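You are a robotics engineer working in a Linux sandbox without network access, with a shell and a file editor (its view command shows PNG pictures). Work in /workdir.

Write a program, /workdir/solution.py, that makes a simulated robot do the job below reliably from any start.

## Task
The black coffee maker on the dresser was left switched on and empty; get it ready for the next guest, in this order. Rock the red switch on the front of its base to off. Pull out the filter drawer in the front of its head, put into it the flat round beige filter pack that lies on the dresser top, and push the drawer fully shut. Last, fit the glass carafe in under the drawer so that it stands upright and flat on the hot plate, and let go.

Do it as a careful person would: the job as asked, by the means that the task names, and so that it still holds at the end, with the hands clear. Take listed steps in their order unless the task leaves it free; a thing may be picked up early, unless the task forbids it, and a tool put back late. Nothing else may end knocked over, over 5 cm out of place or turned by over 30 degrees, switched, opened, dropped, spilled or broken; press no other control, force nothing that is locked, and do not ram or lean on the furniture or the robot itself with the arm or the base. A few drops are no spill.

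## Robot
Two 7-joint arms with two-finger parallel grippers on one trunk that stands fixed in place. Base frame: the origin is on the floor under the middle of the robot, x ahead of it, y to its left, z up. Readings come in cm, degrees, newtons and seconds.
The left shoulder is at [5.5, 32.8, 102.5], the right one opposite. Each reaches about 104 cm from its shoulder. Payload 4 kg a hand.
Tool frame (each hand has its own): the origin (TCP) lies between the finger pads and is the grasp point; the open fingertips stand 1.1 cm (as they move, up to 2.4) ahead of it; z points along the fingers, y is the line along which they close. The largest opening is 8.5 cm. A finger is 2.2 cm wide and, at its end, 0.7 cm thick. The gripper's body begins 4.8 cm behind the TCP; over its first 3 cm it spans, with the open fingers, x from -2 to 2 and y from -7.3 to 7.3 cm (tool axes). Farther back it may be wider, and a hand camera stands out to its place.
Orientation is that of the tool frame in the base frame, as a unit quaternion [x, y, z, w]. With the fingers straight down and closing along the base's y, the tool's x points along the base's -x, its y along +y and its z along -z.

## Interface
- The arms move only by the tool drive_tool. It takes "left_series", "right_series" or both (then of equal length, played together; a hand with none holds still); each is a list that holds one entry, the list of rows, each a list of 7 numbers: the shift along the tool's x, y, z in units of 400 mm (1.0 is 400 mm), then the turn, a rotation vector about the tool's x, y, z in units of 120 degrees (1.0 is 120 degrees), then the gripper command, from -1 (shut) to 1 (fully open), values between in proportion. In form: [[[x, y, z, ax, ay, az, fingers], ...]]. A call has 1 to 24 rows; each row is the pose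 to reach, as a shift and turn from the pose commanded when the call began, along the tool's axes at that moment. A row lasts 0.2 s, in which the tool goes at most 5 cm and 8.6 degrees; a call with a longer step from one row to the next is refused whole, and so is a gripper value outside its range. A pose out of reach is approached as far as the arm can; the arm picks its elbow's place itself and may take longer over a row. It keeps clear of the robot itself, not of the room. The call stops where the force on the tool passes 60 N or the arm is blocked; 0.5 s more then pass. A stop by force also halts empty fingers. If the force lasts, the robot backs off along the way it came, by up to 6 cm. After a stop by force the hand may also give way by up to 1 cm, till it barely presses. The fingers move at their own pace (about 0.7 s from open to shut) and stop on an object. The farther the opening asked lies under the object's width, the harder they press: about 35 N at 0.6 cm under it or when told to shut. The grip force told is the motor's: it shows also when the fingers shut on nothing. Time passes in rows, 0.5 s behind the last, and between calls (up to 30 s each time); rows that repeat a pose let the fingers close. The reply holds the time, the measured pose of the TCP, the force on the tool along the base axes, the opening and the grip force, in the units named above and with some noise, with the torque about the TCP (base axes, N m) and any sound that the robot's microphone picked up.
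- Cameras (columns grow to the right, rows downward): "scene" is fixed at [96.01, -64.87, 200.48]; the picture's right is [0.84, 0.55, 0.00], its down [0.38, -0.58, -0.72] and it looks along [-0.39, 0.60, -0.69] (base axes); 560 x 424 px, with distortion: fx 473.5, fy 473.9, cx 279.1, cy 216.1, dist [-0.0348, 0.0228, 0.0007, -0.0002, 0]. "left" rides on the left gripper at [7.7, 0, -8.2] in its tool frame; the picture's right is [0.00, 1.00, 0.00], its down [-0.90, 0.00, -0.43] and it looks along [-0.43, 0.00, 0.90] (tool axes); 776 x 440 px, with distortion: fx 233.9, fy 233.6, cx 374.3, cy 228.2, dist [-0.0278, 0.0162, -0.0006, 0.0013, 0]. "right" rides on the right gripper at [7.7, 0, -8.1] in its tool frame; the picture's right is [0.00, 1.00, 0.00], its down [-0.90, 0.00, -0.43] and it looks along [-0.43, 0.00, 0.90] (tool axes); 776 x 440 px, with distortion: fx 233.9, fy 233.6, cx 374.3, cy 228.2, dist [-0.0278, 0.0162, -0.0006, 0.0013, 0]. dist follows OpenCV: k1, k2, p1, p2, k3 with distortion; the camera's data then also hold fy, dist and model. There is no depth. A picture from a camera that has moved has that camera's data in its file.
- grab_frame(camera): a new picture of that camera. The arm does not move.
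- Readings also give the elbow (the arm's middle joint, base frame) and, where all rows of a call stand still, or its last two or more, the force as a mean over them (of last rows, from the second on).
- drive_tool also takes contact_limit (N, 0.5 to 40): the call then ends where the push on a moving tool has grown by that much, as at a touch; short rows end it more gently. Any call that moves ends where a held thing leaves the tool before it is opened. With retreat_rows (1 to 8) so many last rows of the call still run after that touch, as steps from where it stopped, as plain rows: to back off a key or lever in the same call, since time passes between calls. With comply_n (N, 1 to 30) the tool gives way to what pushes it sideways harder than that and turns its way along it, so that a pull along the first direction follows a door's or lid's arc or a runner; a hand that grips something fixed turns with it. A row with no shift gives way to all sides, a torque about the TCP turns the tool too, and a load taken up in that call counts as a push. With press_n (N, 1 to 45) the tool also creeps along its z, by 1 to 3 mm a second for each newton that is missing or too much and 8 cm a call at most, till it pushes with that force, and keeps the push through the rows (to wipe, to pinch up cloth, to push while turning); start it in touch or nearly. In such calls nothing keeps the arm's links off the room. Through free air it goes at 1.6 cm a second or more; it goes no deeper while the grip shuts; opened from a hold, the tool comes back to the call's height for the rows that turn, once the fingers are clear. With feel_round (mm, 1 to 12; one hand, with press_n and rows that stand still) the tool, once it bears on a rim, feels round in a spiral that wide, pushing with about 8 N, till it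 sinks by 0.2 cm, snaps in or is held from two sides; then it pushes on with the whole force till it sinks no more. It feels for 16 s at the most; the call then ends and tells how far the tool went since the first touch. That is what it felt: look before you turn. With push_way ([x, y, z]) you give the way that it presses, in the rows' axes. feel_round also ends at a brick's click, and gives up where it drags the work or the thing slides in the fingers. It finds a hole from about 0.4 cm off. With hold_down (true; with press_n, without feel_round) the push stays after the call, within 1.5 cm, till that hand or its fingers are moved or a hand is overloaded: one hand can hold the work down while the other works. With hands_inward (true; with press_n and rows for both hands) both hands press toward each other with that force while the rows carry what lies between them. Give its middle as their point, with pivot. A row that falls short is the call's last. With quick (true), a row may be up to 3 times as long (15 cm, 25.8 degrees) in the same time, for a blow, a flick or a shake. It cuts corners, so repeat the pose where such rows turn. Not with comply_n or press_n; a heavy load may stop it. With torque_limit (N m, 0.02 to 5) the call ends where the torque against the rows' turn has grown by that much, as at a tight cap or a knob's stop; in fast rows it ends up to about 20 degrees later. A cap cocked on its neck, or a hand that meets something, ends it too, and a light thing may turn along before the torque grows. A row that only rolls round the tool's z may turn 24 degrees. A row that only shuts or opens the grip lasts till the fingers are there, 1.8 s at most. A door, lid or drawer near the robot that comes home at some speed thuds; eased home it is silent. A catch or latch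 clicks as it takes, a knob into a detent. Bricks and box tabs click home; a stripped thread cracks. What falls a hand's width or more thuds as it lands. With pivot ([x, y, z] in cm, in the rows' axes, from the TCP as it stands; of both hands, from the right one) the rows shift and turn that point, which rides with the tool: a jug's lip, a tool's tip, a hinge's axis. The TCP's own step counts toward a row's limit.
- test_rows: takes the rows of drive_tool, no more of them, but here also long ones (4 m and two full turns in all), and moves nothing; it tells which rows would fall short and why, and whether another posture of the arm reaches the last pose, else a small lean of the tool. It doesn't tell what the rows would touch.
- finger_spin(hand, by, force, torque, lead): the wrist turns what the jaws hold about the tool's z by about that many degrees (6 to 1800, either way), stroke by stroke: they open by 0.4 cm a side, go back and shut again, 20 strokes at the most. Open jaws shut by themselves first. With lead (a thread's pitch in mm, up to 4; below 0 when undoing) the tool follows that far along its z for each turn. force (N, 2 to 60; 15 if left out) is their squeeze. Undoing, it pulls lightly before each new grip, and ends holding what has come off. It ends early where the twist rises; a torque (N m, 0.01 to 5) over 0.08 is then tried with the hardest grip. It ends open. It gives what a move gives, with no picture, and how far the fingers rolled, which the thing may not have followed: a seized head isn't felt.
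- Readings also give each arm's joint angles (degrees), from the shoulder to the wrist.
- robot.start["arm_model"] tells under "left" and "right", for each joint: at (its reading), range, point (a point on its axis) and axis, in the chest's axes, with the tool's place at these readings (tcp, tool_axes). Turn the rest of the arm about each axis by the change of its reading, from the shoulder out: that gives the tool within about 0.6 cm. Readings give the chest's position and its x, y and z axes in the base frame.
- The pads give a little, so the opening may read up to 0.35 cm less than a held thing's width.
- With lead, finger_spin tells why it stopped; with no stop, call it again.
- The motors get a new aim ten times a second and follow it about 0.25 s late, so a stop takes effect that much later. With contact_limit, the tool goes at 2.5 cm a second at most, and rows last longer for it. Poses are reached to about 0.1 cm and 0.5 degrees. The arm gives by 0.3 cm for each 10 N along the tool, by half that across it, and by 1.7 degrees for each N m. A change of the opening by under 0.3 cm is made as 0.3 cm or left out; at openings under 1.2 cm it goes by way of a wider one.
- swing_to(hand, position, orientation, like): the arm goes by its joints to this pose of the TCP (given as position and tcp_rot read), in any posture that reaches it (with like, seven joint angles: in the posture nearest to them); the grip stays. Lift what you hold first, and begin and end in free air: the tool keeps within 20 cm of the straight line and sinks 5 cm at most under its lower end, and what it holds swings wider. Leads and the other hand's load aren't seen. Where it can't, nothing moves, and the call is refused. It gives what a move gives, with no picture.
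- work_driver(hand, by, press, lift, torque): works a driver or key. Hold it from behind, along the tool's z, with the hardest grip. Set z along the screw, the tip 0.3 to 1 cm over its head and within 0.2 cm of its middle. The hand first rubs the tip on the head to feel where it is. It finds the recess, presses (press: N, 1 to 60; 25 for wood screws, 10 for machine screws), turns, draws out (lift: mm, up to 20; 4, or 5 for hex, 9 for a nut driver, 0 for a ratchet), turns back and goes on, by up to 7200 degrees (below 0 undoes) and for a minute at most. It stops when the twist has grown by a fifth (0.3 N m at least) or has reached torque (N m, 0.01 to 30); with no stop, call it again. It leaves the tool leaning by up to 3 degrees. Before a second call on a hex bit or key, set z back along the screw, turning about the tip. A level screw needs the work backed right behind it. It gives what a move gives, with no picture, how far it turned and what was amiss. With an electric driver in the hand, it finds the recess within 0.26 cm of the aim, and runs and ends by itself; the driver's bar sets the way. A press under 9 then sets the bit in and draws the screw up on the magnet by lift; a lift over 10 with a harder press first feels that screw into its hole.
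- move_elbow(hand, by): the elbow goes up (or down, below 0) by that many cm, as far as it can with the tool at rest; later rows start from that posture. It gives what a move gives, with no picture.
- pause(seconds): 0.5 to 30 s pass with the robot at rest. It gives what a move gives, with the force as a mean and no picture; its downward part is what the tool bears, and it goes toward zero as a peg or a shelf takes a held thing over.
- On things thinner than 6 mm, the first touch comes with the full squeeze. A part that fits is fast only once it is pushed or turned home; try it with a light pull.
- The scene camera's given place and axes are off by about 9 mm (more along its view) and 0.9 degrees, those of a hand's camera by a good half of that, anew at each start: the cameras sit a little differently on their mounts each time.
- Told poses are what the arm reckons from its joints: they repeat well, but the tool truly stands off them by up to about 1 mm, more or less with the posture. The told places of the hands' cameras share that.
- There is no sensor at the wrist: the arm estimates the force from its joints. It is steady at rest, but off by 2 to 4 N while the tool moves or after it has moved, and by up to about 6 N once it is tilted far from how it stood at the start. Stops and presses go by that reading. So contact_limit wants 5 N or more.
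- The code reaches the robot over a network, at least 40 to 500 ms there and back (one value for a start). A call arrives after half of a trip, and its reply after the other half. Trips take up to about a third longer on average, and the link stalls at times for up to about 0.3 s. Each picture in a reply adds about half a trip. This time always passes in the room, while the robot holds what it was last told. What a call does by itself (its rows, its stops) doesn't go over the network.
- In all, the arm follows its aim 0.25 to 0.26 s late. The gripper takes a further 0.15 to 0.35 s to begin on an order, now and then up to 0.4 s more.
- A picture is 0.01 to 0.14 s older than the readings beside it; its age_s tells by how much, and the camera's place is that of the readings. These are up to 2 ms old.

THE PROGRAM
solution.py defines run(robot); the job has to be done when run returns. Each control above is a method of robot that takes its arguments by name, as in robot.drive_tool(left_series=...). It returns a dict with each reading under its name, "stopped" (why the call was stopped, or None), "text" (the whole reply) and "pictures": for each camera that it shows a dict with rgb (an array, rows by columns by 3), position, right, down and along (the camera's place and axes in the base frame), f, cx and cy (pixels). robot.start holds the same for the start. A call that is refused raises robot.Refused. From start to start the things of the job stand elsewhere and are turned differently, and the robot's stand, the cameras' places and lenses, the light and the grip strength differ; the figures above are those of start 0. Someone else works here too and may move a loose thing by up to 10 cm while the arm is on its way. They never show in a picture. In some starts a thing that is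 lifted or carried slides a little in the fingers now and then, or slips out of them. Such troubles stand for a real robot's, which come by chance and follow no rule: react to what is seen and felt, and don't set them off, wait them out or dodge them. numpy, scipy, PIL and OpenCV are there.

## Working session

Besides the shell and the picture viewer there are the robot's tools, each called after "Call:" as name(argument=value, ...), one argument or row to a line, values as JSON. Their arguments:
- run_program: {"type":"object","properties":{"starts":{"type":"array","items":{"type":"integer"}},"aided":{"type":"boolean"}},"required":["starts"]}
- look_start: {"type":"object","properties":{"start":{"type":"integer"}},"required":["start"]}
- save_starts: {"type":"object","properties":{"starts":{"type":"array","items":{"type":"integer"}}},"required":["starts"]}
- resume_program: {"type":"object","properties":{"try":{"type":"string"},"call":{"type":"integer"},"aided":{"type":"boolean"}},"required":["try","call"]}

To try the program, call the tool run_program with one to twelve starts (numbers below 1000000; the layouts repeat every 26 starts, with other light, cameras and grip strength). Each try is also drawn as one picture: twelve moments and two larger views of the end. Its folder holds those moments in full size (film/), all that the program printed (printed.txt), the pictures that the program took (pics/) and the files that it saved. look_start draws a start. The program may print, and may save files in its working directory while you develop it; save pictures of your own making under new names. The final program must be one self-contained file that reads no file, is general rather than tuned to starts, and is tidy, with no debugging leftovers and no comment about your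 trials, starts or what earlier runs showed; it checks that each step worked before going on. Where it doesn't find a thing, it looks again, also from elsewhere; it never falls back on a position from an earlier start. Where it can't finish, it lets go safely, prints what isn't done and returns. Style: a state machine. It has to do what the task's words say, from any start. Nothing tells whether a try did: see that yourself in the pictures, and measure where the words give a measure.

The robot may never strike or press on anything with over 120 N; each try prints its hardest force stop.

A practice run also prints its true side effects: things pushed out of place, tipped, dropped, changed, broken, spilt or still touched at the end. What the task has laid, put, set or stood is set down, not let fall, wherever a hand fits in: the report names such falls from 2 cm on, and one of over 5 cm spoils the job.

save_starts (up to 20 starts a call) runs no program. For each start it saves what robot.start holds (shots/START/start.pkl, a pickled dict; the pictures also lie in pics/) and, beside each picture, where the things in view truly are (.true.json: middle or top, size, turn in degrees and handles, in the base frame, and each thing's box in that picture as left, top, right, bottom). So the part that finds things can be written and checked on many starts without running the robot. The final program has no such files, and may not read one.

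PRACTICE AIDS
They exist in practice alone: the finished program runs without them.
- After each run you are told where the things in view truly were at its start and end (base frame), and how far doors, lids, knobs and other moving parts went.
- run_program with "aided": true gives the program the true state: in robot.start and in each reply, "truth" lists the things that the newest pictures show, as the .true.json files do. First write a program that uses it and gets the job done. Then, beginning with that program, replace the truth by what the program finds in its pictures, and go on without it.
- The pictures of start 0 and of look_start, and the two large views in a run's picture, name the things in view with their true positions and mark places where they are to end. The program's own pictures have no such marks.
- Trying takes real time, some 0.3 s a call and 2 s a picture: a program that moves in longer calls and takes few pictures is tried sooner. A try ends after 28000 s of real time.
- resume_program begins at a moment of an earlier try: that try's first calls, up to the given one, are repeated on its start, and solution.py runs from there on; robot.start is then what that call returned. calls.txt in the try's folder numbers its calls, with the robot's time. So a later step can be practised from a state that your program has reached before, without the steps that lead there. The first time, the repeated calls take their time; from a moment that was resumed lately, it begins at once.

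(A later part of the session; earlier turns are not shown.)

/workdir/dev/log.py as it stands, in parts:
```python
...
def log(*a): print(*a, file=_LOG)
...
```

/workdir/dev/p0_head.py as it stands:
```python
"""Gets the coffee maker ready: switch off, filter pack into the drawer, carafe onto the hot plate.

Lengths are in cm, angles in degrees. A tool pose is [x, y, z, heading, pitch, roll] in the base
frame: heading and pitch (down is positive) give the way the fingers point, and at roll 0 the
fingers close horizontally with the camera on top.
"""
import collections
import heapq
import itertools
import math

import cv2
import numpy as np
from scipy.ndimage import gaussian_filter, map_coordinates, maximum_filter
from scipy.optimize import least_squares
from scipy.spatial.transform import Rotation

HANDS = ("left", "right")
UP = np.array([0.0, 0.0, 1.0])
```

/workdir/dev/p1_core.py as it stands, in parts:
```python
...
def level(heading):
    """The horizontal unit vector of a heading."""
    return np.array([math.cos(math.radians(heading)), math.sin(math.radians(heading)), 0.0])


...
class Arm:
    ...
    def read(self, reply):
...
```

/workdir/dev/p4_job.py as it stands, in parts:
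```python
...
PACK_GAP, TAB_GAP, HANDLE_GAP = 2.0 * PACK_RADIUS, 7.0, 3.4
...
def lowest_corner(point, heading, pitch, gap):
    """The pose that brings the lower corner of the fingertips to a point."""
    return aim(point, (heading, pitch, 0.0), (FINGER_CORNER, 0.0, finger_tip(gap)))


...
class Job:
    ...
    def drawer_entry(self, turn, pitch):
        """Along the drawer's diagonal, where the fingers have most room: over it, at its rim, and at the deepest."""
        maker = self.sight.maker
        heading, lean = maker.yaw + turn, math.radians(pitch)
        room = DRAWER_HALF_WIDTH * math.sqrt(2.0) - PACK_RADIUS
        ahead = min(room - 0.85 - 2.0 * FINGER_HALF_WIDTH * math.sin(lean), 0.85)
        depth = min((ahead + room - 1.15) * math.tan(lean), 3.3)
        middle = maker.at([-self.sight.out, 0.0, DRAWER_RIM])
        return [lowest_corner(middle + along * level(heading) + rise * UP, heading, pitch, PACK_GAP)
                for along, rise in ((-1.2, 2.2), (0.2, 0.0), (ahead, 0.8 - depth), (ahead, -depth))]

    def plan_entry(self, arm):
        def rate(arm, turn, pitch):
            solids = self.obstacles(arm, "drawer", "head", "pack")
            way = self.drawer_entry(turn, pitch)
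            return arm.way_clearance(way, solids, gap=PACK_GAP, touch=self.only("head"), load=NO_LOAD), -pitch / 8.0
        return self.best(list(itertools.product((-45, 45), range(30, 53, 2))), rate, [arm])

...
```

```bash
        solids = self.obstacles(self.arm, "dresser", "pack") + base_solids(self.sight.maker, 8.0)
        if "put the filter pack into the drawer" in self.to_do and self.sight.pack:
            solids += pack_solids(self.sight.pack, 6.0)
        return solids

    def lift_carafe(self):
        """Lifts the held carafe just off the dresser; off the machine's base it is drawn forward first."""
        arm, maker = self.arm, self.sight.maker
        spot = maker.local(self.sight.carafe.origin)
        arm.go(shifted(arm.pose, (CARRY_LIFT if spot[2] < 1.0 else 1.1) * UP), step=0.5)
        if spot[2] > 1.0:
            arm.go(shifted(arm.pose, (ENTRY_X - spot[0]) * level(maker.yaw)), step=1.2)
            arm.go(shifted(arm.pose, (CARRY_LIFT - 1.1 - spot[2]) * UP), step=0.7)

    def set_carafe_down(self, pose):
        """Lowers the carafe till it stands, lets go of it and draws the hand back."""
        arm = self.arm
        arm.feel(shifted(pose, -0.1 * UP))
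        self.release(HANDLE_GAP)
        slant, pitch = self.grip_angles
        shift = arm.pose[:3] - handle_grasp(Place(np.zeros(3), arm.pose[3] - slant), slant, pitch)[:3]
        self.sight.carafe = Place(np.r_[shift[:2], shift[2] + pose[2] - arm.pose[2]], arm.pose[3] - slant)
        arm.go(backed(arm.pose, STAND_OFF), step=1.2)
        self.look()

    def set_carafe_aside(self):
        """Stands the held carafe on a free spot, turned so that it is easy to take again."""
        arm, (slant, pitch) = self.arm, self.grip_angles
        early = "shut the drawer" in self.to_do
        solids = self.carry_solids()

        def rate(arm, x, y, turn):
            pose = self.held_at((x, y, CARRY_LIFT), turn, slant, pitch)
            way = [backed(shifted(pose, -CARRY_LIFT * UP), STAND_OFF), shifted(pose, -CARRY_LIFT * UP)]
            clearance = min(arm.clearance(pose, solids)[0] - 1.0,
                            arm.way_clearance(way, self.obstacles(arm), gap=HANDLE_GAP, load=NO_LOAD))
            return clearance, abs(turn) / 30.0 + np.linalg.norm(pose[:3] - arm.position) / 25.0
        spots = [(x, y) for x in (-4, -10, -16) for y in (-30, -24, -18)] + [(ENTRY_X - 1, y) for y in (-8, 0) if not early]
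        plan = self.best([(*spot, turn) for spot in spots for turn in range(-135, 136, 15)], rate, [arm])
        if plan is None:
            raise Setback("there is no free spot for the carafe")
        x, y, turn = plan.choice
        self.carry(self.held_at((x, y, CARRY_LIFT), turn, slant, pitch), solids, flat=True)
        self.set_carafe_down(self.held_at((x, y, 0.0), turn, slant, pitch))

    def shift_carafe(self):
        self.take_carafe(to_plate=False)
        self.lift_carafe()
        self.set_carafe_aside()
        if "switch the coffee maker off" in self.to_do:
            return self.switch_off
        return self.load_pack if "shut the drawer" in self.to_do else self.fit_carafe

    def carafe_on_plate(self):
        spot = self.sight.carafe and self.sight.maker.local(self.sight.carafe.origin) - PLATE_TOP * UP
        return "carafe" in self.sight.seen and np.hypot(*spot[:2]) < 0.9 and abs(spot[2]) < 0.5

    def fit_carafe(self):
        if self.sight.carafe is None or self.setbacks["fit_carafe"]:
            self.search("carafe")
        if not self.carafe_on_plate():
            if self.plan_carafe(to_plate=True) is None:
                return self.shift_carafe
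            slant, pitch, turn = self.take_carafe(to_plate=True)
            self.lift_carafe()
            arm = self.arm
            self.carry(self.held_at((ENTRY_X, 0, CARRY_LIFT), turn, slant, pitch), self.carry_solids(), flat=True)
            self.look()
            arm.go(self.held_at((ENTRY_X, 0, ENTRY_LIFT), turn, slant, pitch), step=1.0)
            arm.go(self.held_at((0, 0, ENTRY_LIFT), turn, slant, pitch), step=1.2)
            self.look()
            self.set_carafe_down(self.held_at((0, 0, PLATE_TOP), turn, slant, pitch))
            if not self.carafe_on_plate():
                raise Setback("the carafe does not stand in the middle of the plate")
        self.tick_off("carafe")
        return None


def run(robot):
    Job(robot).run()
EOF
sed -i 's/^import heapq/import collections\nimport heapq\nimport itertools/' dev/p0_head.py
cat > dev/stub.py <<'EOF'


class Sight:
    def __init__(self, robot):
        self.robot = robot; self.maker = self.pack = self.carafe = None; self.out = 0.; self.lamp_on = None; self.seen = set(); self.cal = set()
        KNOWN.update({t['name']: t for t in robot.start['truth']})
    def calibrated(self, arm): return arm.name in self.cal
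    def begin_calibration(self, arm): pass
    def end_calibration(self, arm): self.cal.add(arm.name)
    def look(self, arm, held=None):
        name = arm if isinstance(arm, str) else arm.name
        if name != 'scene': ARMS[name] = arm
        who = [f.function for f in inspect.stack(0)[2:6] if f.function not in ('look', 'look_from')][0]
        rep = snap(self.robot, name, who, held=held)
        names = {t['name'] for t in rep['truth']}
        KNOWN.update({t['name']: t for t in rep['truth']})
        M, P, C = truth(None, None, who)
        self.seen = {k for k, n in (('pack', 'regular coffee filter pack'), ('carafe', 'coffee carafe'), ('maker', 'coffee maker hot plate')) if n in names}
        if 'maker' in self.seen or self.maker: self.maker = M
        if 'pack' in self.seen: self.pack = P
        if 'carafe' in self.seen: self.carafe = C
        self.out = KNOWN['coffee maker filter drawer']['now']; self.lamp_on = KNOWN['coffee maker switch']['now'] > 0
EOF
python - <<'EOF'
s=open('/workdir/dev/log.py').read()
s=s.replace("""    rep = snap(robot, cam, tag) if cam else robot.start
    KNOWN.update({t['name']: t for t in rep.get('truth', [])})
""","""    if robot:
        rep = snap(robot, cam, tag) if cam else robot.start
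        KNOWN.update({t['name']: t for t in rep.get('truth', [])})
""")
s=s[:s.index('def resumed')]
s=s.replace("self.joints.round().astype(int).tolist(), extra))","self.joints.round().astype(int).tolist(), 'e%s %s' % (self.elbow.round().astype(int).tolist(), extra)))")
open('/workdir/dev/log.py','w').write(s)
EOF
cat > dev/fake.py <<'EOF'
"""Kinematic stand-in for the robot: checks the planning on all layouts without the simulator."""
import sys,pickle,time,os,numpy as np
os.chdir('/tmp')
src=''.join(open('/workdir/dev/'+f).read() for f in('p0_head.py','p1_core.py','p2_shapes.py','p4_job.py'))
exec(src)
class World: pass
class Fake:
    class Refused(Exception): pass
    def __init__(s,n,jit=None):
        s.start=pickle.load(open(f'/workdir/shots/{n}/start.pkl','rb'))
        import json,glob
        d={t['name']:t for t in json.load(open(glob.glob(f'/workdir/shots/{n}/**/*scene.true.json',recursive=True)[0]))['things']} if 0 else {t['name']:t for t in load_truth(n)}
        h=d['coffee maker hot plate'];c=d['coffee carafe'];p=d['regular coffee filter pack']
        s.M=Place(np.array(h['top'])-[0,0,2.5],h['yaw']+90);s.C=Place(np.array(c['centre'])-[0,0,4.9]+2.08*level(c['yaw']),c['yaw']);s.P=Place(np.array(p['centre'])-[0,0,.7])
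        if jit is not None:
            rng=np.random.default_rng(jit*100+n)
            for _ in range(1000):
                P=Place(s.P.origin+level(rng.uniform(0,360))*rng.uniform(0,10)*(jit%2));C=Place(s.C.origin+level(rng.uniform(0,360))*rng.uniform(3,10)*(1-jit%2),s.C.yaw+(rng.uniform(0,360) if jit>=10 else 0))
                ob=base_solids(s.M)+room_solids(s.M);pl,cl=s.M.local(P.origin),s.M.local(C.origin)
                if min(o.distance(P.origin+UP) for o in ob+glass_solids(C))>4.5 and min(o.distance(C.origin+UP) for o in ob)>6 and min(o.distance(C.at([-8.6,0,2])) for o in ob)>1.5 and pl[0]>-24 and cl[0]>-23.5 and cl[1]>-37: s.P,s.C=P,C;break
        s.r=dict(s.start);s.out=0;s.on=True;s.job=None;s.held=None;s.ev=[];s.rows=0;s.minc=9
    def reply(s,h,p,R,gap=None):
        s.r[h+'_position']=p;s.r[h+'_tcp_rot']=R.as_quat();s.r['text']='';s.r['stopped']=None
        if gap is not None:s.r[h+'_finger_gap']=gap
        a=s.job.arms[h=='right'];s.r[h+'_elbow']=a.posture(pose_of(p,R)[None])[1][0] if abs(R.as_matrix()[2,2])<.99 else s.r[h+'_elbow']
        return dict(s.r)
    def swing_to(s,hand,position,orientation,like): return s.reply(hand,np.array(position),Rotation.from_quat(orientation))
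    def drive_tool(s,**k):
        h='left' if 'left_series' in k else 'right';rows=np.array(k[h+'_series'][0]);s.rows+=len(rows)
        st=np.diff(np.vstack([np.zeros(7),rows]),axis=0);assert np.linalg.norm(st[:,:3],axis=1).max()*40<5 and np.linalg.norm(st[:,3:6],axis=1).max()*120<8.6
        p0=np.array(s.r[h+'_position']);R0=Rotation.from_quat(s.r[h+'_tcp_rot']);r=rows[-1]
        p=p0+R0.apply(r[:3]*40);R=R0*Rotation.from_rotvec(r[3:6]*120,degrees=True);gap=(r[6]+1)/2*8.5
        tip=p+R.apply([0,0,1.5]);l=s.M.local(tip)
        if s.held and s.held[2]==h:
            n,w=s.held[:2]
            if gap>w:
                if n=='P' and s.M.local(s.P.origin)[2]>10:s.P=Place(np.r_[s.P.origin[:2],s.M.origin[2]+14.7])
                s.held=None
            else:
                gap=w
                if n=='P':s.P=Place(p+R.apply(s.held[3]))
                elif n=='C':s.C=Place(p+R.apply(s.held[3]),pose_of(p,R)[3]+s.held[4])
                else:s.out=float(np.clip(-5.9-l[0],0,10))
        elif gap<s.r[h+'_finger_gap']-.2:
            if gap<7 and np.linalg.norm(tip-s.P.origin)<2:s.held=('P',7.1,h,R.inv().apply(s.P.origin-p));gap=7.1;s.ev.append('P'+h[0]+'%d/%d'%tuple(pose_of(p,R)[3:5].round()))
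            elif gap<1 and np.linalg.norm(tip-s.C.at(HANDLE_GRIP))<1:s.held=('C',1.15,h,R.inv().apply(s.C.origin-p),s.C.yaw-pose_of(p,R)[3]);gap=1.15;s.ev.append('C'+h[0]+'%d/%d s%d'%(*pose_of(p,R)[3:5].round(),round(wrap(-s.held[4]))))
            elif gap<5 and np.linalg.norm(l-[-5.9-s.out,0,17.2])<1.5:s.held=('D',5,h);gap=5;s.ev.append('D'+h[0])
        if not s.held and gap<.1:
            if np.linalg.norm(l-[-7.5,-4,2.9])<1.3 and s.on:s.on=False;s.ev.append('S'+h[0]+'%d'%pose_of(p,R)[3].round())
            if abs(l[2]-17.3)<1 and abs(l[1])<1:s.out=min(s.out,max(0,-7.8-l[0]-.9))
        if s.held and s.held[0]=='P' and abs(l[2]-17.5)<1.5 and abs(l[0]+10)<2 and s.ev[-1][0]!='E':s.ev.append('E%d/%d'%tuple(pose_of(p,R)[3:5].round()))
        return s.reply(h,p,R,gap)
def load_truth(n):
    import json,glob
    j=json.load(open(glob.glob(f'/workdir/shots/{n}/**/*scene*.true.json',recursive=True)[0]))
    return j if isinstance(j,list) else j['things']
class Sight:
    def __init__(s,r): s.r=r;s.maker=s.pack=s.carafe=None;s.out=0;s.seen=set();s.cal=set();s.looks=0
    def calibrated(s,a):return a.name in s.cal
    def begin_calibration(s,a):s.n=s.looks
    def end_calibration(s,a):s.cal.add(a.name);s.r.ev.append('cal%s%d'%(a.name[0],s.looks-s.n))
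    def look(s,a,held=None):
        r=s.r;s.maker,s.pack,s.carafe,s.out,s.lamp_on=r.M,r.P,r.C,r.out,r.on;s.seen={'pack','carafe','maker'};s.looks+=1;s.grip_shift=np.zeros(3)
if __name__=='__main__':
    jit=int(sys.argv[1]) if len(sys.argv)>1 and sys.argv[1]!='-' else None
    for n in (map(int,sys.argv[2:]) if len(sys.argv)>2 else range(26)):
        r=Fake(n,jit);pl=r.M.local(r.P.origin)[:2].round();cl=r.M.local(r.C.origin)[:2].round();cy=round(wrap(r.C.yaw-r.M.yaw));r.job=Job(r);t=time.time()
        import io,contextlib
        o=io.StringIO()
        with contextlib.redirect_stdout(o): r.job.run()
        print(n,pl,cl,cy,' '.join(r.ev),'y%d'%wrap(r.C.yaw-r.M.yaw),'| %d looks %.0fs %.0fs'%(r.job.sight.looks,r.rows*.2,time.time()-t),o.getvalue().replace('The coffee maker is ready.\n','').replace('\n',' / ')[:260],flush=True)
EOF
timeout 550 python dev/fake.py
```

```text
l  32.4 run<<module>          , 84, 67, 35, -70] heard: click
0 [-14.   6.] [ -2. -26.] 51 call3 Sl0 Dl Pl-20/30 E-45/34 calr2 Cr31/14 s-20 y0 | 24 looks 74s 2s 
1 [-17.   9.] [ -6. -27.] 1 call3 Sl0 Dl Pl-20/30 E-45/34 Cl-19/22 s-20 y-14 | 22 looks 67s 3s 
2 [-18.   7.] [  2. -25.] -31 call3 Sl0 Dl Pl-20/30 E-45/42 Cl-31/22 s0 y-15 | 22 looks 67s 3s 
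3 [-19.  10.] [  5. -18.] -83 call3 Sl0 Dl Pl-20/30 E-45/46 Cl-3/22 s80 Cl-40/22 s-10 y-15 | 25 looks 78s 4s 
4 [-17.   8.] [ -2. -32.] 78 call3 Sl0 Dl Pl-20/30 E-45/46 calr2 Cr48/14 s-30 y0 | 24 looks 75s 2s 
5 [-18.   4.] [-21. -22.] -123 call3 Sl0 Dl Pl-20/30 E-45/36 Cl-73/14 s50 y-44 | 21 looks 66s 1s 
6 [-16.   5.] [-20. -10.] 109 call3 calr2 Cr89/22 s-20 Sr0 Dr Pl-20/30 E-45/34 Cl-20/22 s-20 y-15 | 27 looks 90s 4s 
7 [-18.  10.] [-15. -25.] -105 call3 Sl0 Dl Pl-20/30 E-45/42 Cl-65/14 s40 y0 | 21 looks 68s 2s 
8 [-14.   4.] [-17. -19.] -53 call3 Sl0 Dl Pl-30/30 E-45/40 Cl-53/22 s0 y-14 | 22 looks 65s 3s 
9 [-13.   3.] [-22. -11.] 97 call3 Sl-30 Dl Pl-20/30 E-45/48 calr2 Cr77/14 s-20 y0 | 24 looks 75s 2s 
10 [-14.  10.] [ -4. -21.] 148 call3 Sl0 Dl Pl-20/30 E-45/46 calr2 Cr68/14 s-80 y75 | 24 looks 72s 1s 
11 [-17.  10.] [-16. -22.] 57 call3 Sl0 Dl Pl-10/30 E-45/48 calr2 Cr47/22 s-10 y30 | 24 looks 72s 2s 
12 [-18.  11.] [-12. -28.] 45 call3 Sl0 Dl Pl-10/30 E-45/42 calr2 Cr35/22 s-10 y30 | 24 looks 73s 3s 
13 [-18.   7.] [-18. -20.] 40 call3 Sl0 Dl Pl-20/30 E-45/42 calr2 Cr40/22 s0 y-15 | 24 looks 73s 3s 
14 [-15.   3.] [-15. -21.] -27 call3 Sl0 Dl Pl-30/30 E-45/40 Cl-37/22 s-10 y-15 | 22 looks 65s 3s 
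15 [-16.   5.] [-22. -25.] -93 call3 Sl0 Dl Pl-20/30 E-45/36 Cl-73/22 s20 y15 | 22 looks 68s 2s 
16 [-14.   9.] [-15. -28.] 37 call3 Sl0 Dl Pl-20/30 E-45/46 calr2 Cr27/22 s-10 y-15 | 24 looks 74s 3s 
17 [-15.   9.] [-21. -21.] 113 call3 Sl0 Dl Pl-10/30 E-45/42 calr2 Cr93/14 s-20 y0 | 24 looks 75s 2s 
18 [-17.  11.] [ -7. -34.] 25 call3 Sl0 Dl Pl-10/30 E-45/42 calr2 Cr25/22 s0 y30 | 24 looks 74s 3s 
19 [-15.   4.] [-22. -15.] -157 call3 Sl-10 Dl Pl-30/30 E-45/40 Cl-77/14 s80 y-74 | 21 looks 65s 1s 
20 [-14.   6.] [-20. -24.] -77 call3 Sl0 Dl Pl-20/30 E-45/42 Cl-57/22 s20 y15 | 22 looks 67s 2s 
21 [-12.  12.] [-10. -33.] -71 call3 Sl0 Dl Pl-10/30 E-45/46 Cl-51/22 s20 y15 | 22 looks 68s 2s 
22 [-14.  11.] [-15. -25.] 12 calr3 Sr-45 Dr Pr-15/30 E0/52 Cr-23/32 s10 y30 | 21 looks 67s 2s 
23 [-12.  10.] [-19. -36.] -127 call3 Sl0 Dl Pl-10/30 E-45/42 Cl-77/14 s50 y0 | 22 looks 69s 2s 
24 [-14.   8.] [ -1. -31.] -122 call3 Sl0 Dl Pl-20/30 E-45/36 Cl-42/14 s80 y-75 | 21 looks 68s 1s 
25 [-13.  10.] [ -2. -32.] 94 call3 Sl0 Dl Pl-20/30 E-45/34 calr2 Cr54/14 s-40 y45 | 23 looks 74s 2s 
```

```bash
cd /workdir && python - <<'EOF'
s=open('dev/p4_job.py').read()
s=s.replace('''        return [lowest_corner(middle + along * level(heading) + rise * UP, heading, pitch, PACK_GAP)
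                for along, rise in ((-1.2, 2.2), (0.2, 0.0), (ahead, 0.8 - depth), (ahead, -depth))]''','''        return [lowest_corner(middle + along * level(heading) + rise * UP, heading, pitch - less, PACK_GAP)
                for along, rise, less in ((-1.2, 2.2, 7), (0.1, 0.0, 4), (ahead, 0.8 - depth, 1), (ahead, -depth, 0))]''')
s=s.replace("range(30, 53, 2))), rate, [arm])","range(30, 53))), rate, [arm])")
open('dev/p4_job.py','w').write(s)
EOF
python dev/fake.py - 0 1 5 2 3 | cut -c1-100
cat > dev/build.sh <<'EOF'
#!/bin/sh
cd /workdir
case "$1" in
stub) cat dev/p0_head.py dev/p1_core.py dev/p2_shapes.py dev/log.py dev/stub.py dev/p4_job.py > solution.py;;
dev) cat dev/p0_head.py dev/p1_core.py dev/p2_shapes.py dev/p3_sight.py dev/p4_job.py dev/log.py dev/log2.py > solution.py;;
final) cat dev/p0_head.py dev/p1_core.py dev/p2_shapes.py dev/p3_sight.py dev/p4_job.py > solution.py;;
esac
python -m py_compile solution.py && echo built
EOF
chmod +x dev/build.sh; dev/build.sh stub
```

```text
0 [-14.   6.] [ -2. -26.] 51 call3 Sl0 Dl Pl-20/30 E-45/38 calr2 Cr31/14 s-20 y0 | 24 looks 74s 2s 
1 [-17.   9.] [ -6. -27.] 1 call3 Sl0 Dl Pl-20/30 E-45/38 Cl-19/22 s-20 y-15 | 22 looks 67s 3s 
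5 [-18.   4.] [-21. -22.] -123 call3 Sl0 Dl Pl-20/30 E-45/40 Cl-73/14 s50 y-59 | 21 looks 65s 2s 
2 [-18.   7.] [  2. -25.] -31 call3 Sl0 Dl Pl-20/30 E-45/46 Cl-41/22 s-10 y-15 | 22 looks 67s 3s 
3 [-19.  10.] [  5. -18.] -83 call3 Sl0 Dl Pl-20/30 E-45/50 Cl-3/22 s80 Cl-40/22 s-10 y-15 | 25 look
built
```

Call:
run_program(
  starts=[0,6,10,22],
  aided=true,
)

```text
start 0: the program ran to its end; ended at 229 s after 126 calls; force stops 0; side effects: brewer was pushed out of place; picture: runs/013_start0/film.png
truly, at the start (base frame, cm): coffee maker switch middle [76.2, -2.5, 116.3], turned to 12.0 degrees (shut -12.0, open 12.0); coffee maker filter drawer middle [82.1, 1.5, 131.1], slid to 0.0 (shut 0.0, open 10.0); regular coffee filter pack middle [69.1, 7.7, 115.7], turned -153.0 degrees; coffee carafe middle [79.6, -25.9, 119.9], turned 51.0 degrees; coffee maker hot plate top [82.8, 1.5, 117.5], turned -90.0 degrees; top dresser drawer middle [72.3, 46.3, 90.7], slid to 0.0 (shut 0.0, open 35.2)
truly, at the end (base frame, cm): coffee maker switch middle [84.8, -0.3, 116.2], turned to -12.0 degrees (shut -12.0, open 12.0); coffee maker filter drawer middle [91.2, 3.0, 131.1], slid to 0.0 (shut 0.0, open 10.0); regular coffee filter pack middle [92.5, 2.9, 130.4], turned 163.0 degrees; coffee carafe middle [89.9, 3.2, 122.4], turned -6.0 degrees; coffee maker hot plate top [91.9, 2.9, 117.5], turned -97.0 degrees; television volume down key middle [81.4, 19.6, 138.0], slid to -0.0 (shut 0.0, open 0.2); television volume up key middle [81.4, 19.6, 135.0], slid to -0.0 (shut 0.0, open 0.2); television channel down key middle [81.4, 19.6, 132.0], slid to -0.0 (shut 0.0, open 0.2)
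truly, parts that move: coffee maker switch turns from -12 (shut) to 12 (open) degrees: 12 at the start, -12 to 12 on the way, -12 at the end; coffee maker filter drawer slides from 0 (shut) to 100 (open) mm: 0 at the start, 0 to 100 on the way, 0 at the end; top dresser drawer slides from 0 (shut) to 352 (open) mm: 0 at the start, 0 to 0 on the way, 0 at the end; television volume down key slides from 0 (shut) to 2 (open) mm: -0 at the start, -0 to -0 on the way, -0 at the end; television volume up key slides from 0 (shut) to 2 (open) mm: -0 at the start, -0 to -0 on the way, -0 at the end; television channel down key slides from 0 (shut) to 2 (open) mm: -0 at the start, -0 to -0 on the way, -0 at the end; television channel up key slides from 0 (shut) to 2 (open) mm: -0 at the start, -0 to -0 on the way, -0 at the end; television power key slides from 0 (shut) to 2 (open) mm: -0 at the start, -0 to -0 on the way, -0 at the end
solution.py:157: UserWarning: Gimbal lock detected. Setting third angle to zero since it is not possible to uniquely determine all angles.
  self.read(robot.start)
fit_carafe: the carafe does not stand in the middle of the plate
fit_carafe: the carafe does not stand in the middle of the plate
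The coffee maker is ready.

start 6: the program ran to its end; ended at 222 s after 99 calls; force stops 0; side effects: none; picture: runs/013_start6/film.png
truly, at the start (base frame, cm): coffee maker switch middle [76.2, -2.5, 116.3], turned to 12.0 degrees (shut -12.0, open 12.0); coffee maker filter drawer middle [82.1, 1.5, 131.1], slid to 0.0 (shut 0.0, open 10.0); regular coffee filter pack middle [67.1, 6.8, 115.7], turned 72.0 degrees; coffee carafe middle [63.8, -10.5, 119.9], turned 109.0 degrees; coffee maker hot plate top [82.8, 1.5, 117.5], turned -90.0 degrees; top dresser drawer middle [72.3, 46.3, 90.7], slid to 0.0 (shut 0.0, open 35.2)
truly, at the end (base frame, cm): coffee maker switch middle [76.5, -2.3, 116.2], turned to -12.0 degrees (shut -12.0, open 12.0); coffee maker filter drawer middle [82.5, 1.6, 131.1], slid to 0.0 (shut 0.0, open 10.0); coffee carafe middle [81.1, 1.5, 122.4], turned -2.0 degrees; coffee maker hot plate top [83.2, 1.6, 117.5], turned -91.0 degrees; television volume down key middle [81.4, 19.6, 138.0], slid to -0.0 (shut 0.0, open 0.2); television volume up key middle [81.4, 19.6, 135.0], slid to -0.0 (shut 0.0, open 0.2); television channel down key middle [81.4, 19.6, 132.0], slid to -0.0 (shut 0.0, open 0.2)
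truly, parts that move: coffee maker switch turns from -12 (shut) to 12 (open) degrees: 12 at the start, -12 to 12 on the way, -12 at the end; coffee maker filter drawer slides from 0 (shut) to 100 (open) mm: 0 at the start, 0 to 100 on the way, 0 at the end; top dresser drawer slides from 0 (shut) to 352 (open) mm: 0 at the start, 0 to 0 on the way, 0 at the end; television volume down key slides from 0 (shut) to 2 (open) mm: -0 at the start, -0 to -0 on the way, -0 at the end; television volume up key slides from 0 (shut) to 2 (open) mm: -0 at the start, -0 to -0 on the way, -0 at the end; television channel down key slides from 0 (shut) to 2 (open) mm: -0 at the start, -0 to -0 on the way, -0 at the end; television channel up key slides from 0 (shut) to 2 (open) mm: -0 at the start, -0 to -0 on the way, -0 at the end; television power key slides from 0 (shut) to 2 (open) mm: -0 at the start, -0 to -0 on the way, -0 at the end
solution.py:157: UserWarning: Gimbal lock detected. Setting third angle to zero since it is not possible to uniquely determine all angles.
  self.read(robot.start)
The coffee maker is ready.

start 10: the program ran to its end; ended at 178 s after 97 calls; force stops 0; side effects: brewer was pushed out of place; picture: runs/013_start10/film.png
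truly, at the start (base frame, cm): coffee maker switch middle [66.2, -2.5, 116.3], turned to 12.0 degrees (shut -12.0, open 12.0); coffee maker filter drawer middle [72.1, 1.5, 131.1], slid to 0.0 (shut 0.0, open 10.0); regular coffee filter pack middle [59.2, 11.2, 115.7], turned -173.0 degrees; coffee carafe middle [70.6, -21.1, 119.9], turned 148.0 degrees; coffee maker hot plate top [72.8, 1.5, 117.5], turned -90.0 degrees; top dresser drawer middle [62.3, 46.3, 90.7], slid to 0.0 (shut 0.0, open 35.2); television power key middle [71.4, 19.6, 126.0], slid to -0.0 (shut 0.0, open 0.2); television channel up key middle [71.4, 19.6, 129.0], slid to -0.0 (shut 0.0, open 0.2); television channel down key middle [71.4, 19.6, 132.0], slid to -0.0 (shut 0.0, open 0.2); television volume up key middle [71.4, 19.6, 135.0], slid to -0.0 (shut 0.0, open 0.2); television volume down key middle [71.4, 19.6, 138.0], slid to -0.0 (shut 0.0, open 0.2)
truly, at the end (base frame, cm): coffee maker switch middle [72.9, -2.4, 116.2], turned to -12.0 degrees (shut -12.0, open 12.0); coffee maker filter drawer middle [78.7, 1.7, 131.1], slid to 0.0 (shut 0.0, open 10.0); coffee carafe middle [77.9, 0.0, 122.4], turned 46.0 degrees; coffee maker hot plate top [79.4, 1.7, 117.5], turned -89.0 degrees; television volume down key middle [71.4, 19.6, 138.0], slid to -0.0 (shut 0.0, open 0.2); television volume up key middle [71.4, 19.6, 135.0], slid to -0.0 (shut 0.0, open 0.2); television channel down key middle [71.4, 19.6, 132.0], slid to -0.0 (shut 0.0, open 0.2); television channel up key middle [71.4, 19.6, 129.0], slid to -0.0 (shut 0.0, open 0.2); television power key middle [71.4, 19.6, 126.0], slid to -0.0 (shut 0.0, open 0.2); television middle [72.0, 60.2, 142.2], turned -90.0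 degrees
truly, parts that move: coffee maker switch turns from -12 (shut) to 12 (open) degrees: 12 at the start, -12 to 12 on the way, -12 at the end; coffee maker filter drawer slides from 0 (shut) to 100 (open) mm: 0 at the start, 0 to 100 on the way, 0 at the end; top dresser drawer slides from 0 (shut) to 352 (open) mm: 0 at the start, 0 to 0 on the way, 0 at the end; television power key slides from 0 (shut) to 2 (open) mm: -0 at the start, -0 to -0 on the way, -0 at the end; television channel up key slides from 0 (shut) to 2 (open) mm: -0 at the start, -0 to -0 on the way, -0 at the end; television channel down key slides from 0 (shut) to 2 (open) mm: -0 at the start, -0 to -0 on the way, -0 at the end; television volume up key slides from 0 (shut) to 2 (open) mm: -0 at the start, -0 to -0 on the way, -0 at the end; television volume down key slides from 0 (shut) to 2 (open) mm: -0 at the start, -0 to -0 on the way, -0 at the end
shut_drawer: the drawer is not fully shut
The coffee maker is ready.

start 22: the program ran to its end; ended at 135 s after 79 calls; force stops 0; side effects: none; picture: runs/013_start22/film.png
truly, at the start (base frame, cm): coffee maker switch middle [55.6, -52.1, 116.3], turned to 12.0 degrees (shut -12.0, open 12.0); coffee maker filter drawer middle [62.7, -53.5, 131.1], slid to 0.0 (shut 0.0, open 10.0); regular coffee filter pack middle [60.4, -36.2, 115.7], turned -44.0 degrees; coffee carafe middle [33.2, -60.1, 119.9], turned -33.0 degrees; coffee maker hot plate top [63.1, -54.0, 117.5], turned -135.0 degrees; boxed coffee portion middle [49.7, -86.5, 119.4], turned -135.0 degrees; coffee caddy middle [50.9, -87.7, 120.3], turned -135.0 degrees; boxed coffee portion middle [50.9, -87.7, 119.4], turned -135.0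 degrees; boxed coffee portion middle [52.1, -88.9, 119.4], turned -135.0 degrees
truly, at the end (base frame, cm): coffee maker switch middle [56.9, -53.2, 116.2], turned to -12.0 degrees (shut -12.0, open 12.0); coffee maker filter drawer middle [63.9, -54.6, 131.1], slid to 0.0 (shut 0.0, open 10.0); regular coffee filter pack middle [64.6, -55.5, 130.4], turned -24.0 degrees; brewer basket top [64.4, -55.1, 129.7], turned -135.0 degrees; coffee carafe middle [62.9, -53.6, 122.4], turned -45.0 degrees; coffee maker hot plate top [64.4, -55.1, 117.5], turned -135.0 degrees; television volume down key middle [75.0, -40.1, 138.0], slid to -0.0 (shut 0.0, open 0.2); television volume up key middle [75.0, -40.1, 135.0], slid to -0.0 (shut 0.0, open 0.2); television channel down key middle [75.0, -40.1, 132.0], slid to -0.0 (shut 0.0, open 0.2); television channel up key middle [75.0, -40.1, 129.0], slid to -0.0 (shut 0.0, open 0.2); television power key middle [75.0, -40.1, 126.0], slid to -0.0 (shut 0.0, open 0.2); coffee maker middle [67.4, -58.0, 125.8], turned -135.0 degrees
truly, parts that move: coffee maker switch turns from -12 (shut) to 12 (open) degrees: 12 at the start, -12 to 12 on the way, -12 at the end; coffee maker filter drawer slides from 0 (shut) to 100 (open) mm: 0 at the start, 0 to 100 on the way, 0 at the end; television volume down key slides from 0 (shut) to 2 (open) mm: -0 at the start, -0 to -0 on the way, -0 at the end; television volume up key slides from 0 (shut) to 2 (open) mm: -0 at the start, -0 to -0 on the way, -0 at the end; television channel down key slides from 0 (shut) to 2 (open) mm: -0 at the start, -0 to -0 on the way, -0 at the end; television channel up key slides from 0 (shut) to 2 (open) mm: -0 at the start, -0 to -0 on the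 way, -0 at the end; television power key slides from 0 (shut) to 2 (open) mm: -0 at the start, -0 to -0 on the way, -0 at the end; top dresser drawer slides from 0 (shut) to 352 (open) mm: 0 at the start, 0 to 0 on the way, 0 at the end
The coffee maker is ready.
```

```bash
cd /workdir && for s in 0 10 22; do echo == $s; grep TRUTH runs/013_start$s/log.txt | sed 's/TRUTH //; s/maker //; s/  */ /g' | tail -n +6 | cut -c1-150; done
```

```text
== 0
switch_off [ 82.8 1.5 115. ] 0.0 0 sw 12.0 dr 0.0 pack [-13.7 6.2 0. ] 0 car [ -1.89 -25.78 0. ] 51.0 0
switch_off [ 82.8 1.5 115. ] 0.0 0 sw -12.0 dr 0.0 pack [-13.7 6.2 0. ] 0 car [ -1.89 -25.78 0. ] 51.0 0
open_drawer [ 82.8 1.5 115. ] 0.0 0 sw -12.0 dr 0.0 pack [-13.7 6.2 0. ] 0 car [ -1.89 -25.78 0. ] 51.0 0
open_drawer [ 82.7 1.5 115. ] 0.0 0 sw -12.0 dr 10.0 pack [-13.6 6.2 0. ] 0 car [ -1.79 -25.78 0. ] 51.0 0
close_in [ 82.7 1.5 115. ] 0.0 0 sw -12.0 dr 10.0 pack [-13.6 6.2 0. ] 0 car [ -1.79 -25.78 0. ] 51.0 0
close_in [ 82.7 1.5 115. ] 0.0 0 sw -12.0 dr 10.0 pack [-13.6 6.2 0. ] 0 car [ -1.79 -25.78 0. ] 51.0 0
take_pack [ 82.7 1.5 115. ] 0.0 0 sw -12.0 dr 10.0 pack [-13.6 6.2 0. ] 0 car [ -1.79 -25.78 0. ] 51.0 0
lower_pack [ 82.6 1.2 115. ] 1.0 0 sw -12.0 dr 10.0 pack [-10.78 1.39 21.3 ] 27 car [ -2.14 -25.45 0. ] 51.0 0
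lower_pack [ 82.7 1.5 115. ] 0.0 0 sw -12.0 dr 10.0 pack [-9.4 0.1 14.7] 0 car [ -1.79 -25.78 0. ] 51.0 0
shut_drawer [ 82.7 1.5 115. ] 0.0 0 sw -12.0 dr 10.0 pack [-9.4 0.1 14.7] 0 car [ -1.79 -25.78 0. ] 51.0 0
shut_drawer [ 83.2 1.5 115. ] 0.0 0 sw -12.0 dr 0.0 pack [ 0.6 0.1 14.7] 0 car [ -2.29 -25.78 0. ] 51.0 0
calibrate [ 83.2 1.5 115. ] 0.0 0 sw -12.0 dr 0.0 pack [ 0.6 0.1 14.7] 0 car [ -2.29 -25.78 0. ] 51.0 0
calibrate [ 83.2 1.5 115. ] 0.0 0 sw -12.0 dr 0.0 pack [ 0.6 0.1 14.7] 0 car [ -2.29 -25.78 0. ] 51.0 0
close_in [ 83.2 1.5 115. ] 0.0 0 sw -12.0 dr 0.0 pack [ 0.6 0.1 14.7] 0 car [ -2.29 -25.78 0. ] 51.0 0
close_in [ 83.2 1.5 115. ] 0.0 0 sw -12.0 dr 0.0 pack [ 0.6 0.1 14.7] 0 car [ -2.29 -25.78 0. ] 51.0 0
take_carafe [ 83.2 1.5 115. ] 0.0 0 sw -12.0 dr 0.0 pack [ 0.6 0.1 14.7] 0 car [ -2.29 -25.78 0. ] 51.0 0
fit_carafe [ 83.2 1.5 115. ] 0.0 0 sw -12.0 dr 0.0 pack [ 0.6 0.1 14.7] 0 car [-15.07 -1.63 0.2 ] -12.0 2
fit_carafe [ 83.2 1.5 115. ] 0.0 0 sw -12.0 dr 0.0 pack [ 8.3 0.3 14.7] 0 car [-0.77 -1.53 2.5 ] -12.0 2
set_carafe_down [ 91. 1.7 115. ] 0.0 0 sw -12.0 dr 0.0 pack [ 0.6 0.1 14.7] 0 car [-9.79 -2.01 0.4 ] -23.0 22
search [ 91. 1.7 115. ] 0.0 0 sw -12.0 dr 0.0 pack [ 0.6 0.1 14.7] 0 car [-9.79 -2.01 0.4 ] -23.0 22
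close_in [ 91. 1.7 115. ] 0.0 0 sw -12.0 dr 0.0 pack [ 0.6 0.1 14.7] 0 car [-9.79 -2.01 0.4 ] -23.0 22
close_in [ 91. 1.7 115. ] 0.0 0 sw -12.0 dr 0.0 pack [ 0.6 0.1 14.7] 0 car [-9.79 -2.01 0.4 ] -23.0 22
take_carafe [ 91. 1.7 115. ] 0.0 0 sw -12.0 dr 0.0 pack [ 0.6 0.1 14.7] 0 car [-9.79 -2.01 0.4 ] -23.0 22
fit_carafe [ 91. 1.7 115. ] 0.0 0 sw -12.0 dr 0.0 pack [ 0.6 0.1 14.7] 0 car [-15.02 2.64 1.4 ] 18.0 19
fit_carafe [ 92. 2.7 115. ] -6.0 0 sw -12.0 dr 0.0 pack [ 0.49 0.15 14.7 ] 0 car [-1.85 1.83 3.1 ] 20.0 15
set_carafe_down [ 91.9 2.9 115. ] -7.0 0 sw -12.0 dr 0.0 pack [ 0.6 0.07 14.7 ] 0 car [0.31 4.01 2.5 ] 24.0 0
search [ 91.9 2.9 115. ] -7.0 0 sw -12.0 dr 0.0 pack [ 0.6 0.07 14.7 ] 0 car [0.31 4.01 2.5 ] 24.0 0
close_in [ 91.9 2.9 115. ] -7.0 0 sw -12.0 dr 0.0 pack [ 0.6 0.07 14.7 ] 0 car [0.31 4.01 2.5 ] 24.0 0
close_in [ 91.9 2.9 115. ] -7.0 0 sw -12.0 dr 0.0 pack [ 0.6 0.07 14.7 ] 0 car [0.31 4.01 2.5 ] 24.0 0
take_carafe [ 91.9 2.9 115. ] -7.0 0 sw -12.0 dr 0.0 pack [ 0.6 0.07 14.7 ] 0 car [0.31 4.01 2.5 ] 24.0 0
fit_carafe [ 91.9 2.9 115. ] -7.0 0 sw -12.0 dr 0.0 pack [ 0.6 0.07 14.7 ] 0 car [-14.45 0.12 1.7 ] -6.0 0
fit_carafe [ 91.9 2.9 115. ] -7.0 0 sw -12.0 dr 0.0 pack [ 0.6 0.07 14.7 ] 0 car [0.06 0.09 3.8 ] -6.0 0
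set_carafe_down [ 91.9 2.9 115. ] -7.0 0 sw -12.0 dr 0.0 pack [ 0.6 0.07 14.7 ] 0 car [0.06 0.09 2.5 ] -6.0 0
== 10
switch_off [ 72.8 1.5 115. ] 0.0 0 sw 12.0 dr 0.0 pack [-13.6 9.7 0. ] 0 car [ -3.96 -21.5 0. ] 148.0 0
switch_off [ 72.8 1.5 115. ] 0.0 0 sw 11.9 dr 0.0 pack [-13.6 9.7 0. ] 0 car [ -3.96 -21.5 0. ] 148.0 0
switch_off [ 72.8 1.5 115. ] 0.0 0 sw -12.0 dr 0.0 pack [-13.6 9.7 0. ] 0 car [ -3.96 -21.5 0. ] 148.0 0
open_drawer [ 72.8 1.5 115. ] 0.0 0 sw -12.0 dr 0.0 pack [-13.6 9.7 0. ] 0 car [ -3.96 -21.5 0. ] 148.0 0
open_drawer [ 72.8 1.5 115. ] 0.0 0 sw -12.0 dr 10.0 pack [-13.6 9.7 0. ] 0 car [ -3.96 -21.5 0. ] 148.0 0
close_in [ 72.8 1.5 115. ] 0.0 0 sw -12.0 dr 10.0 pack [-13.6 9.7 0. ] 0 car [ -3.96 -21.5 0. ] 148.0 0
close_in [ 72.8 1.5 115. ] 0.0 0 sw -12.0 dr 10.0 pack [-13.6 9.7 0. ] 0 car [ -3.96 -21.5 0. ] 148.0 0
take_pack [ 72.8 1.5 115. ] 0.0 0 sw -12.0 dr 10.0 pack [-13.6 9.7 0. ] 0 car [ -3.96 -21.5 0. ] 148.0 0
lower_pack [ 72.8 1.5 115. ] 0.0 0 sw -12.0 dr 10.0 pack [-10.9 0.8 21.4] 13 car [ -3.96 -21.5 0. ] 148.0 0
lower_pack [ 72.8 1.5 115. ] 0.0 0 sw -12.0 dr 10.0 pack [-9.7 -0.1 14.7] 0 car [ -3.96 -21.5 0. ] 148.0 0
shut_drawer [ 72.8 1.5 115. ] 0.0 0 sw -12.0 dr 10.0 pack [-9.7 -0.1 14.7] 0 car [ -3.96 -21.5 0. ] 148.0 0
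shut_drawer [ 79.2 1.8 115. ] 1.0 0 sw -12.0 dr 6.01 pack [-5.7 -0.1 14.7] 0 car [-10.74 -21.61 0. ] 148.0 0
shut_drawer [ 79.2 1.8 115. ] 1.0 0 sw -12.0 dr 6.01 pack [-5.7 -0.1 14.7] 0 car [-10.74 -21.61 0. ] 148.0 0
shut_drawer [ 79.4 1.7 115. ] 1.0 0 sw -12.0 dr 0.0 pack [ 3.00e-01 -1.00e-02 1.47e+01] 0 car [-10.94 -21.51 0. ] 148.0 0
calibrate [ 79.4 1.7 115. ] 1.0 0 sw -12.0 dr 0.0 pack [ 3.00e-01 -1.00e-02 1.47e+01] 0 car [-10.94 -21.51 0. ] 148.0 0
calibrate [ 79.4 1.7 115. ] 1.0 0 sw -12.0 dr 0.0 pack [ 3.00e-01 -1.00e-02 1.47e+01] 0 car [-10.94 -21.51 0. ] 148.0 0
close_in [ 79.4 1.7 115. ] 1.0 0 sw -12.0 dr 0.0 pack [ 3.00e-01 -1.00e-02 1.47e+01] 0 car [-10.94 -21.51 0. ] 148.0 0
close_in [ 79.4 1.7 115. ] 1.0 0 sw -12.0 dr 0.0 pack [ 3.00e-01 -1.00e-02 1.47e+01] 0 car [-10.94 -21.51 0. ] 148.0 0
take_carafe [ 79.4 1.7 115. ] 1.0 0 sw -12.0 dr 0.0 pack [ 3.00e-01 -1.00e-02 1.47e+01] 0 car [-10.94 -21.51 0. ] 148.0 0
fit_carafe [ 79.4 1.7 115. ] 1.0 0 sw -12.0 dr 0.0 pack [ 3.00e-01 -1.00e-02 1.47e+01] 0 car [-14.59 -0.12 1.4 ] 47.0 3
fit_carafe [ 79.4 1.7 115. ] 1.0 0 sw -12.0 dr 0.0 pack [ 3.00e-01 -1.00e-02 1.47e+01] 0 car [-0.06 -0.2 3.4 ] 46.0 3
set_carafe_down [ 79.4 1.7 115. ] 1.0 0 sw -12.0 dr 0.0 pack [ 3.00e-01 -1.00e-02 1.47e+01] 0 car [-0.06 -0.2 2.5 ] 46.0 0
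== 22
switch_off [ 63.1 -54. 115. ] -45.0 0 sw 12.0 dr 0.0 pack [-14.5 10.68 0. ] 0 car [-14.79 -25.02 0. ] -33.0 0
switch_off [ 63.1 -54. 115. ] -45.0 0 sw -12.0 dr 0.0 pack [-14.5 10.68 0. ] 0 car [-14.79 -25.02 0. ] -33.0 0
open_drawer [ 63.1 -54. 115. ] -45.0 0 sw -12.0 dr 0.0 pack [-14.5 10.68 0. ] 0 car [-14.79 -25.02 0. ] -33.0 0
open_drawer [ 63. -53.9 115. ] -45.0 0 sw -12.0 dr 10.0 pack [-14.35 10.68 0. ] 0 car [-14.65 -25.02 0. ] -33.0 0
close_in [ 63. -53.9 115. ] -45.0 0 sw -12.0 dr 10.0 pack [-14.35 10.68 0. ] 0 car [-14.65 -25.02 0. ] -33.0 0
take_pack [ 63. -53.9 115. ] -45.0 0 sw -12.0 dr 10.0 pack [-14.35 10.68 0. ] 0 car [-14.65 -25.02 0. ] -33.0 0
lower_pack [ 64.1 -54.7 115. ] -45.0 0 sw -12.0 dr 10.0 pack [-12.23 -1.06 21.5 ] 15 car [-16. -25.24 0. ] -33.0 0
lower_pack [ 64.1 -54.7 115. ] -45.0 0 sw -12.0 dr 9.98 pack [-9.62 -0.14 14.7 ] 0 car [-16. -25.24 0. ] -33.0 0
shut_drawer [ 64.1 -54.7 115. ] -45.0 0 sw -12.0 dr 9.98 pack [-9.62 -0.14 14.7 ] 0 car [-16. -25.24 0. ] -33.0 0
shut_drawer [ 64.4 -55.1 115. ] -45.0 0 sw -12.0 dr 0.0 pack [ 0.42 -0.14 14.7 ] 0 car [-16.49 -25.16 0. ] -33.0 0
close_in [ 64.4 -55.1 115. ] -45.0 0 sw -12.0 dr 0.0 pack [ 0.42 -0.14 14.7 ] 0 car [-16.49 -25.16 0. ] -33.0 0
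close_in [ 64.4 -55.1 115. ] -45.0 0 sw -12.0 dr 0.0 pack [ 0.42 -0.14 14.7 ] 0 car [-16.49 -25.16 0. ] -33.0 0
take_carafe [ 64.4 -55.1 115. ] -45.0 0 sw -12.0 dr 0.0 pack [ 0.42 -0.14 14.7 ] 0 car [-16.49 -25.16 0. ] -33.0 0
fit_carafe [ 64.4 -55.1 115. ] -45.0 0 sw -12.0 dr 0.0 pack [ 0.42 -0.14 14.7 ] 0 car [-14.47 -0. 1.7 ] -45.0 0
fit_carafe [ 64.4 -55.1 115. ] -45.0 0 sw -12.0 dr 0.0 pack [ 0.42 -0.14 14.7 ] 0 car [ 0.03 -0.07 3.7 ] -45.0 0
set_carafe_down [ 64.4 -55.1 115. ] -45.0 0 sw -12.0 dr 0.0 pack [ 0.42 -0.14 14.7 ] 0 car [-0.04 -0. 2.5 ] -45.0 0
```

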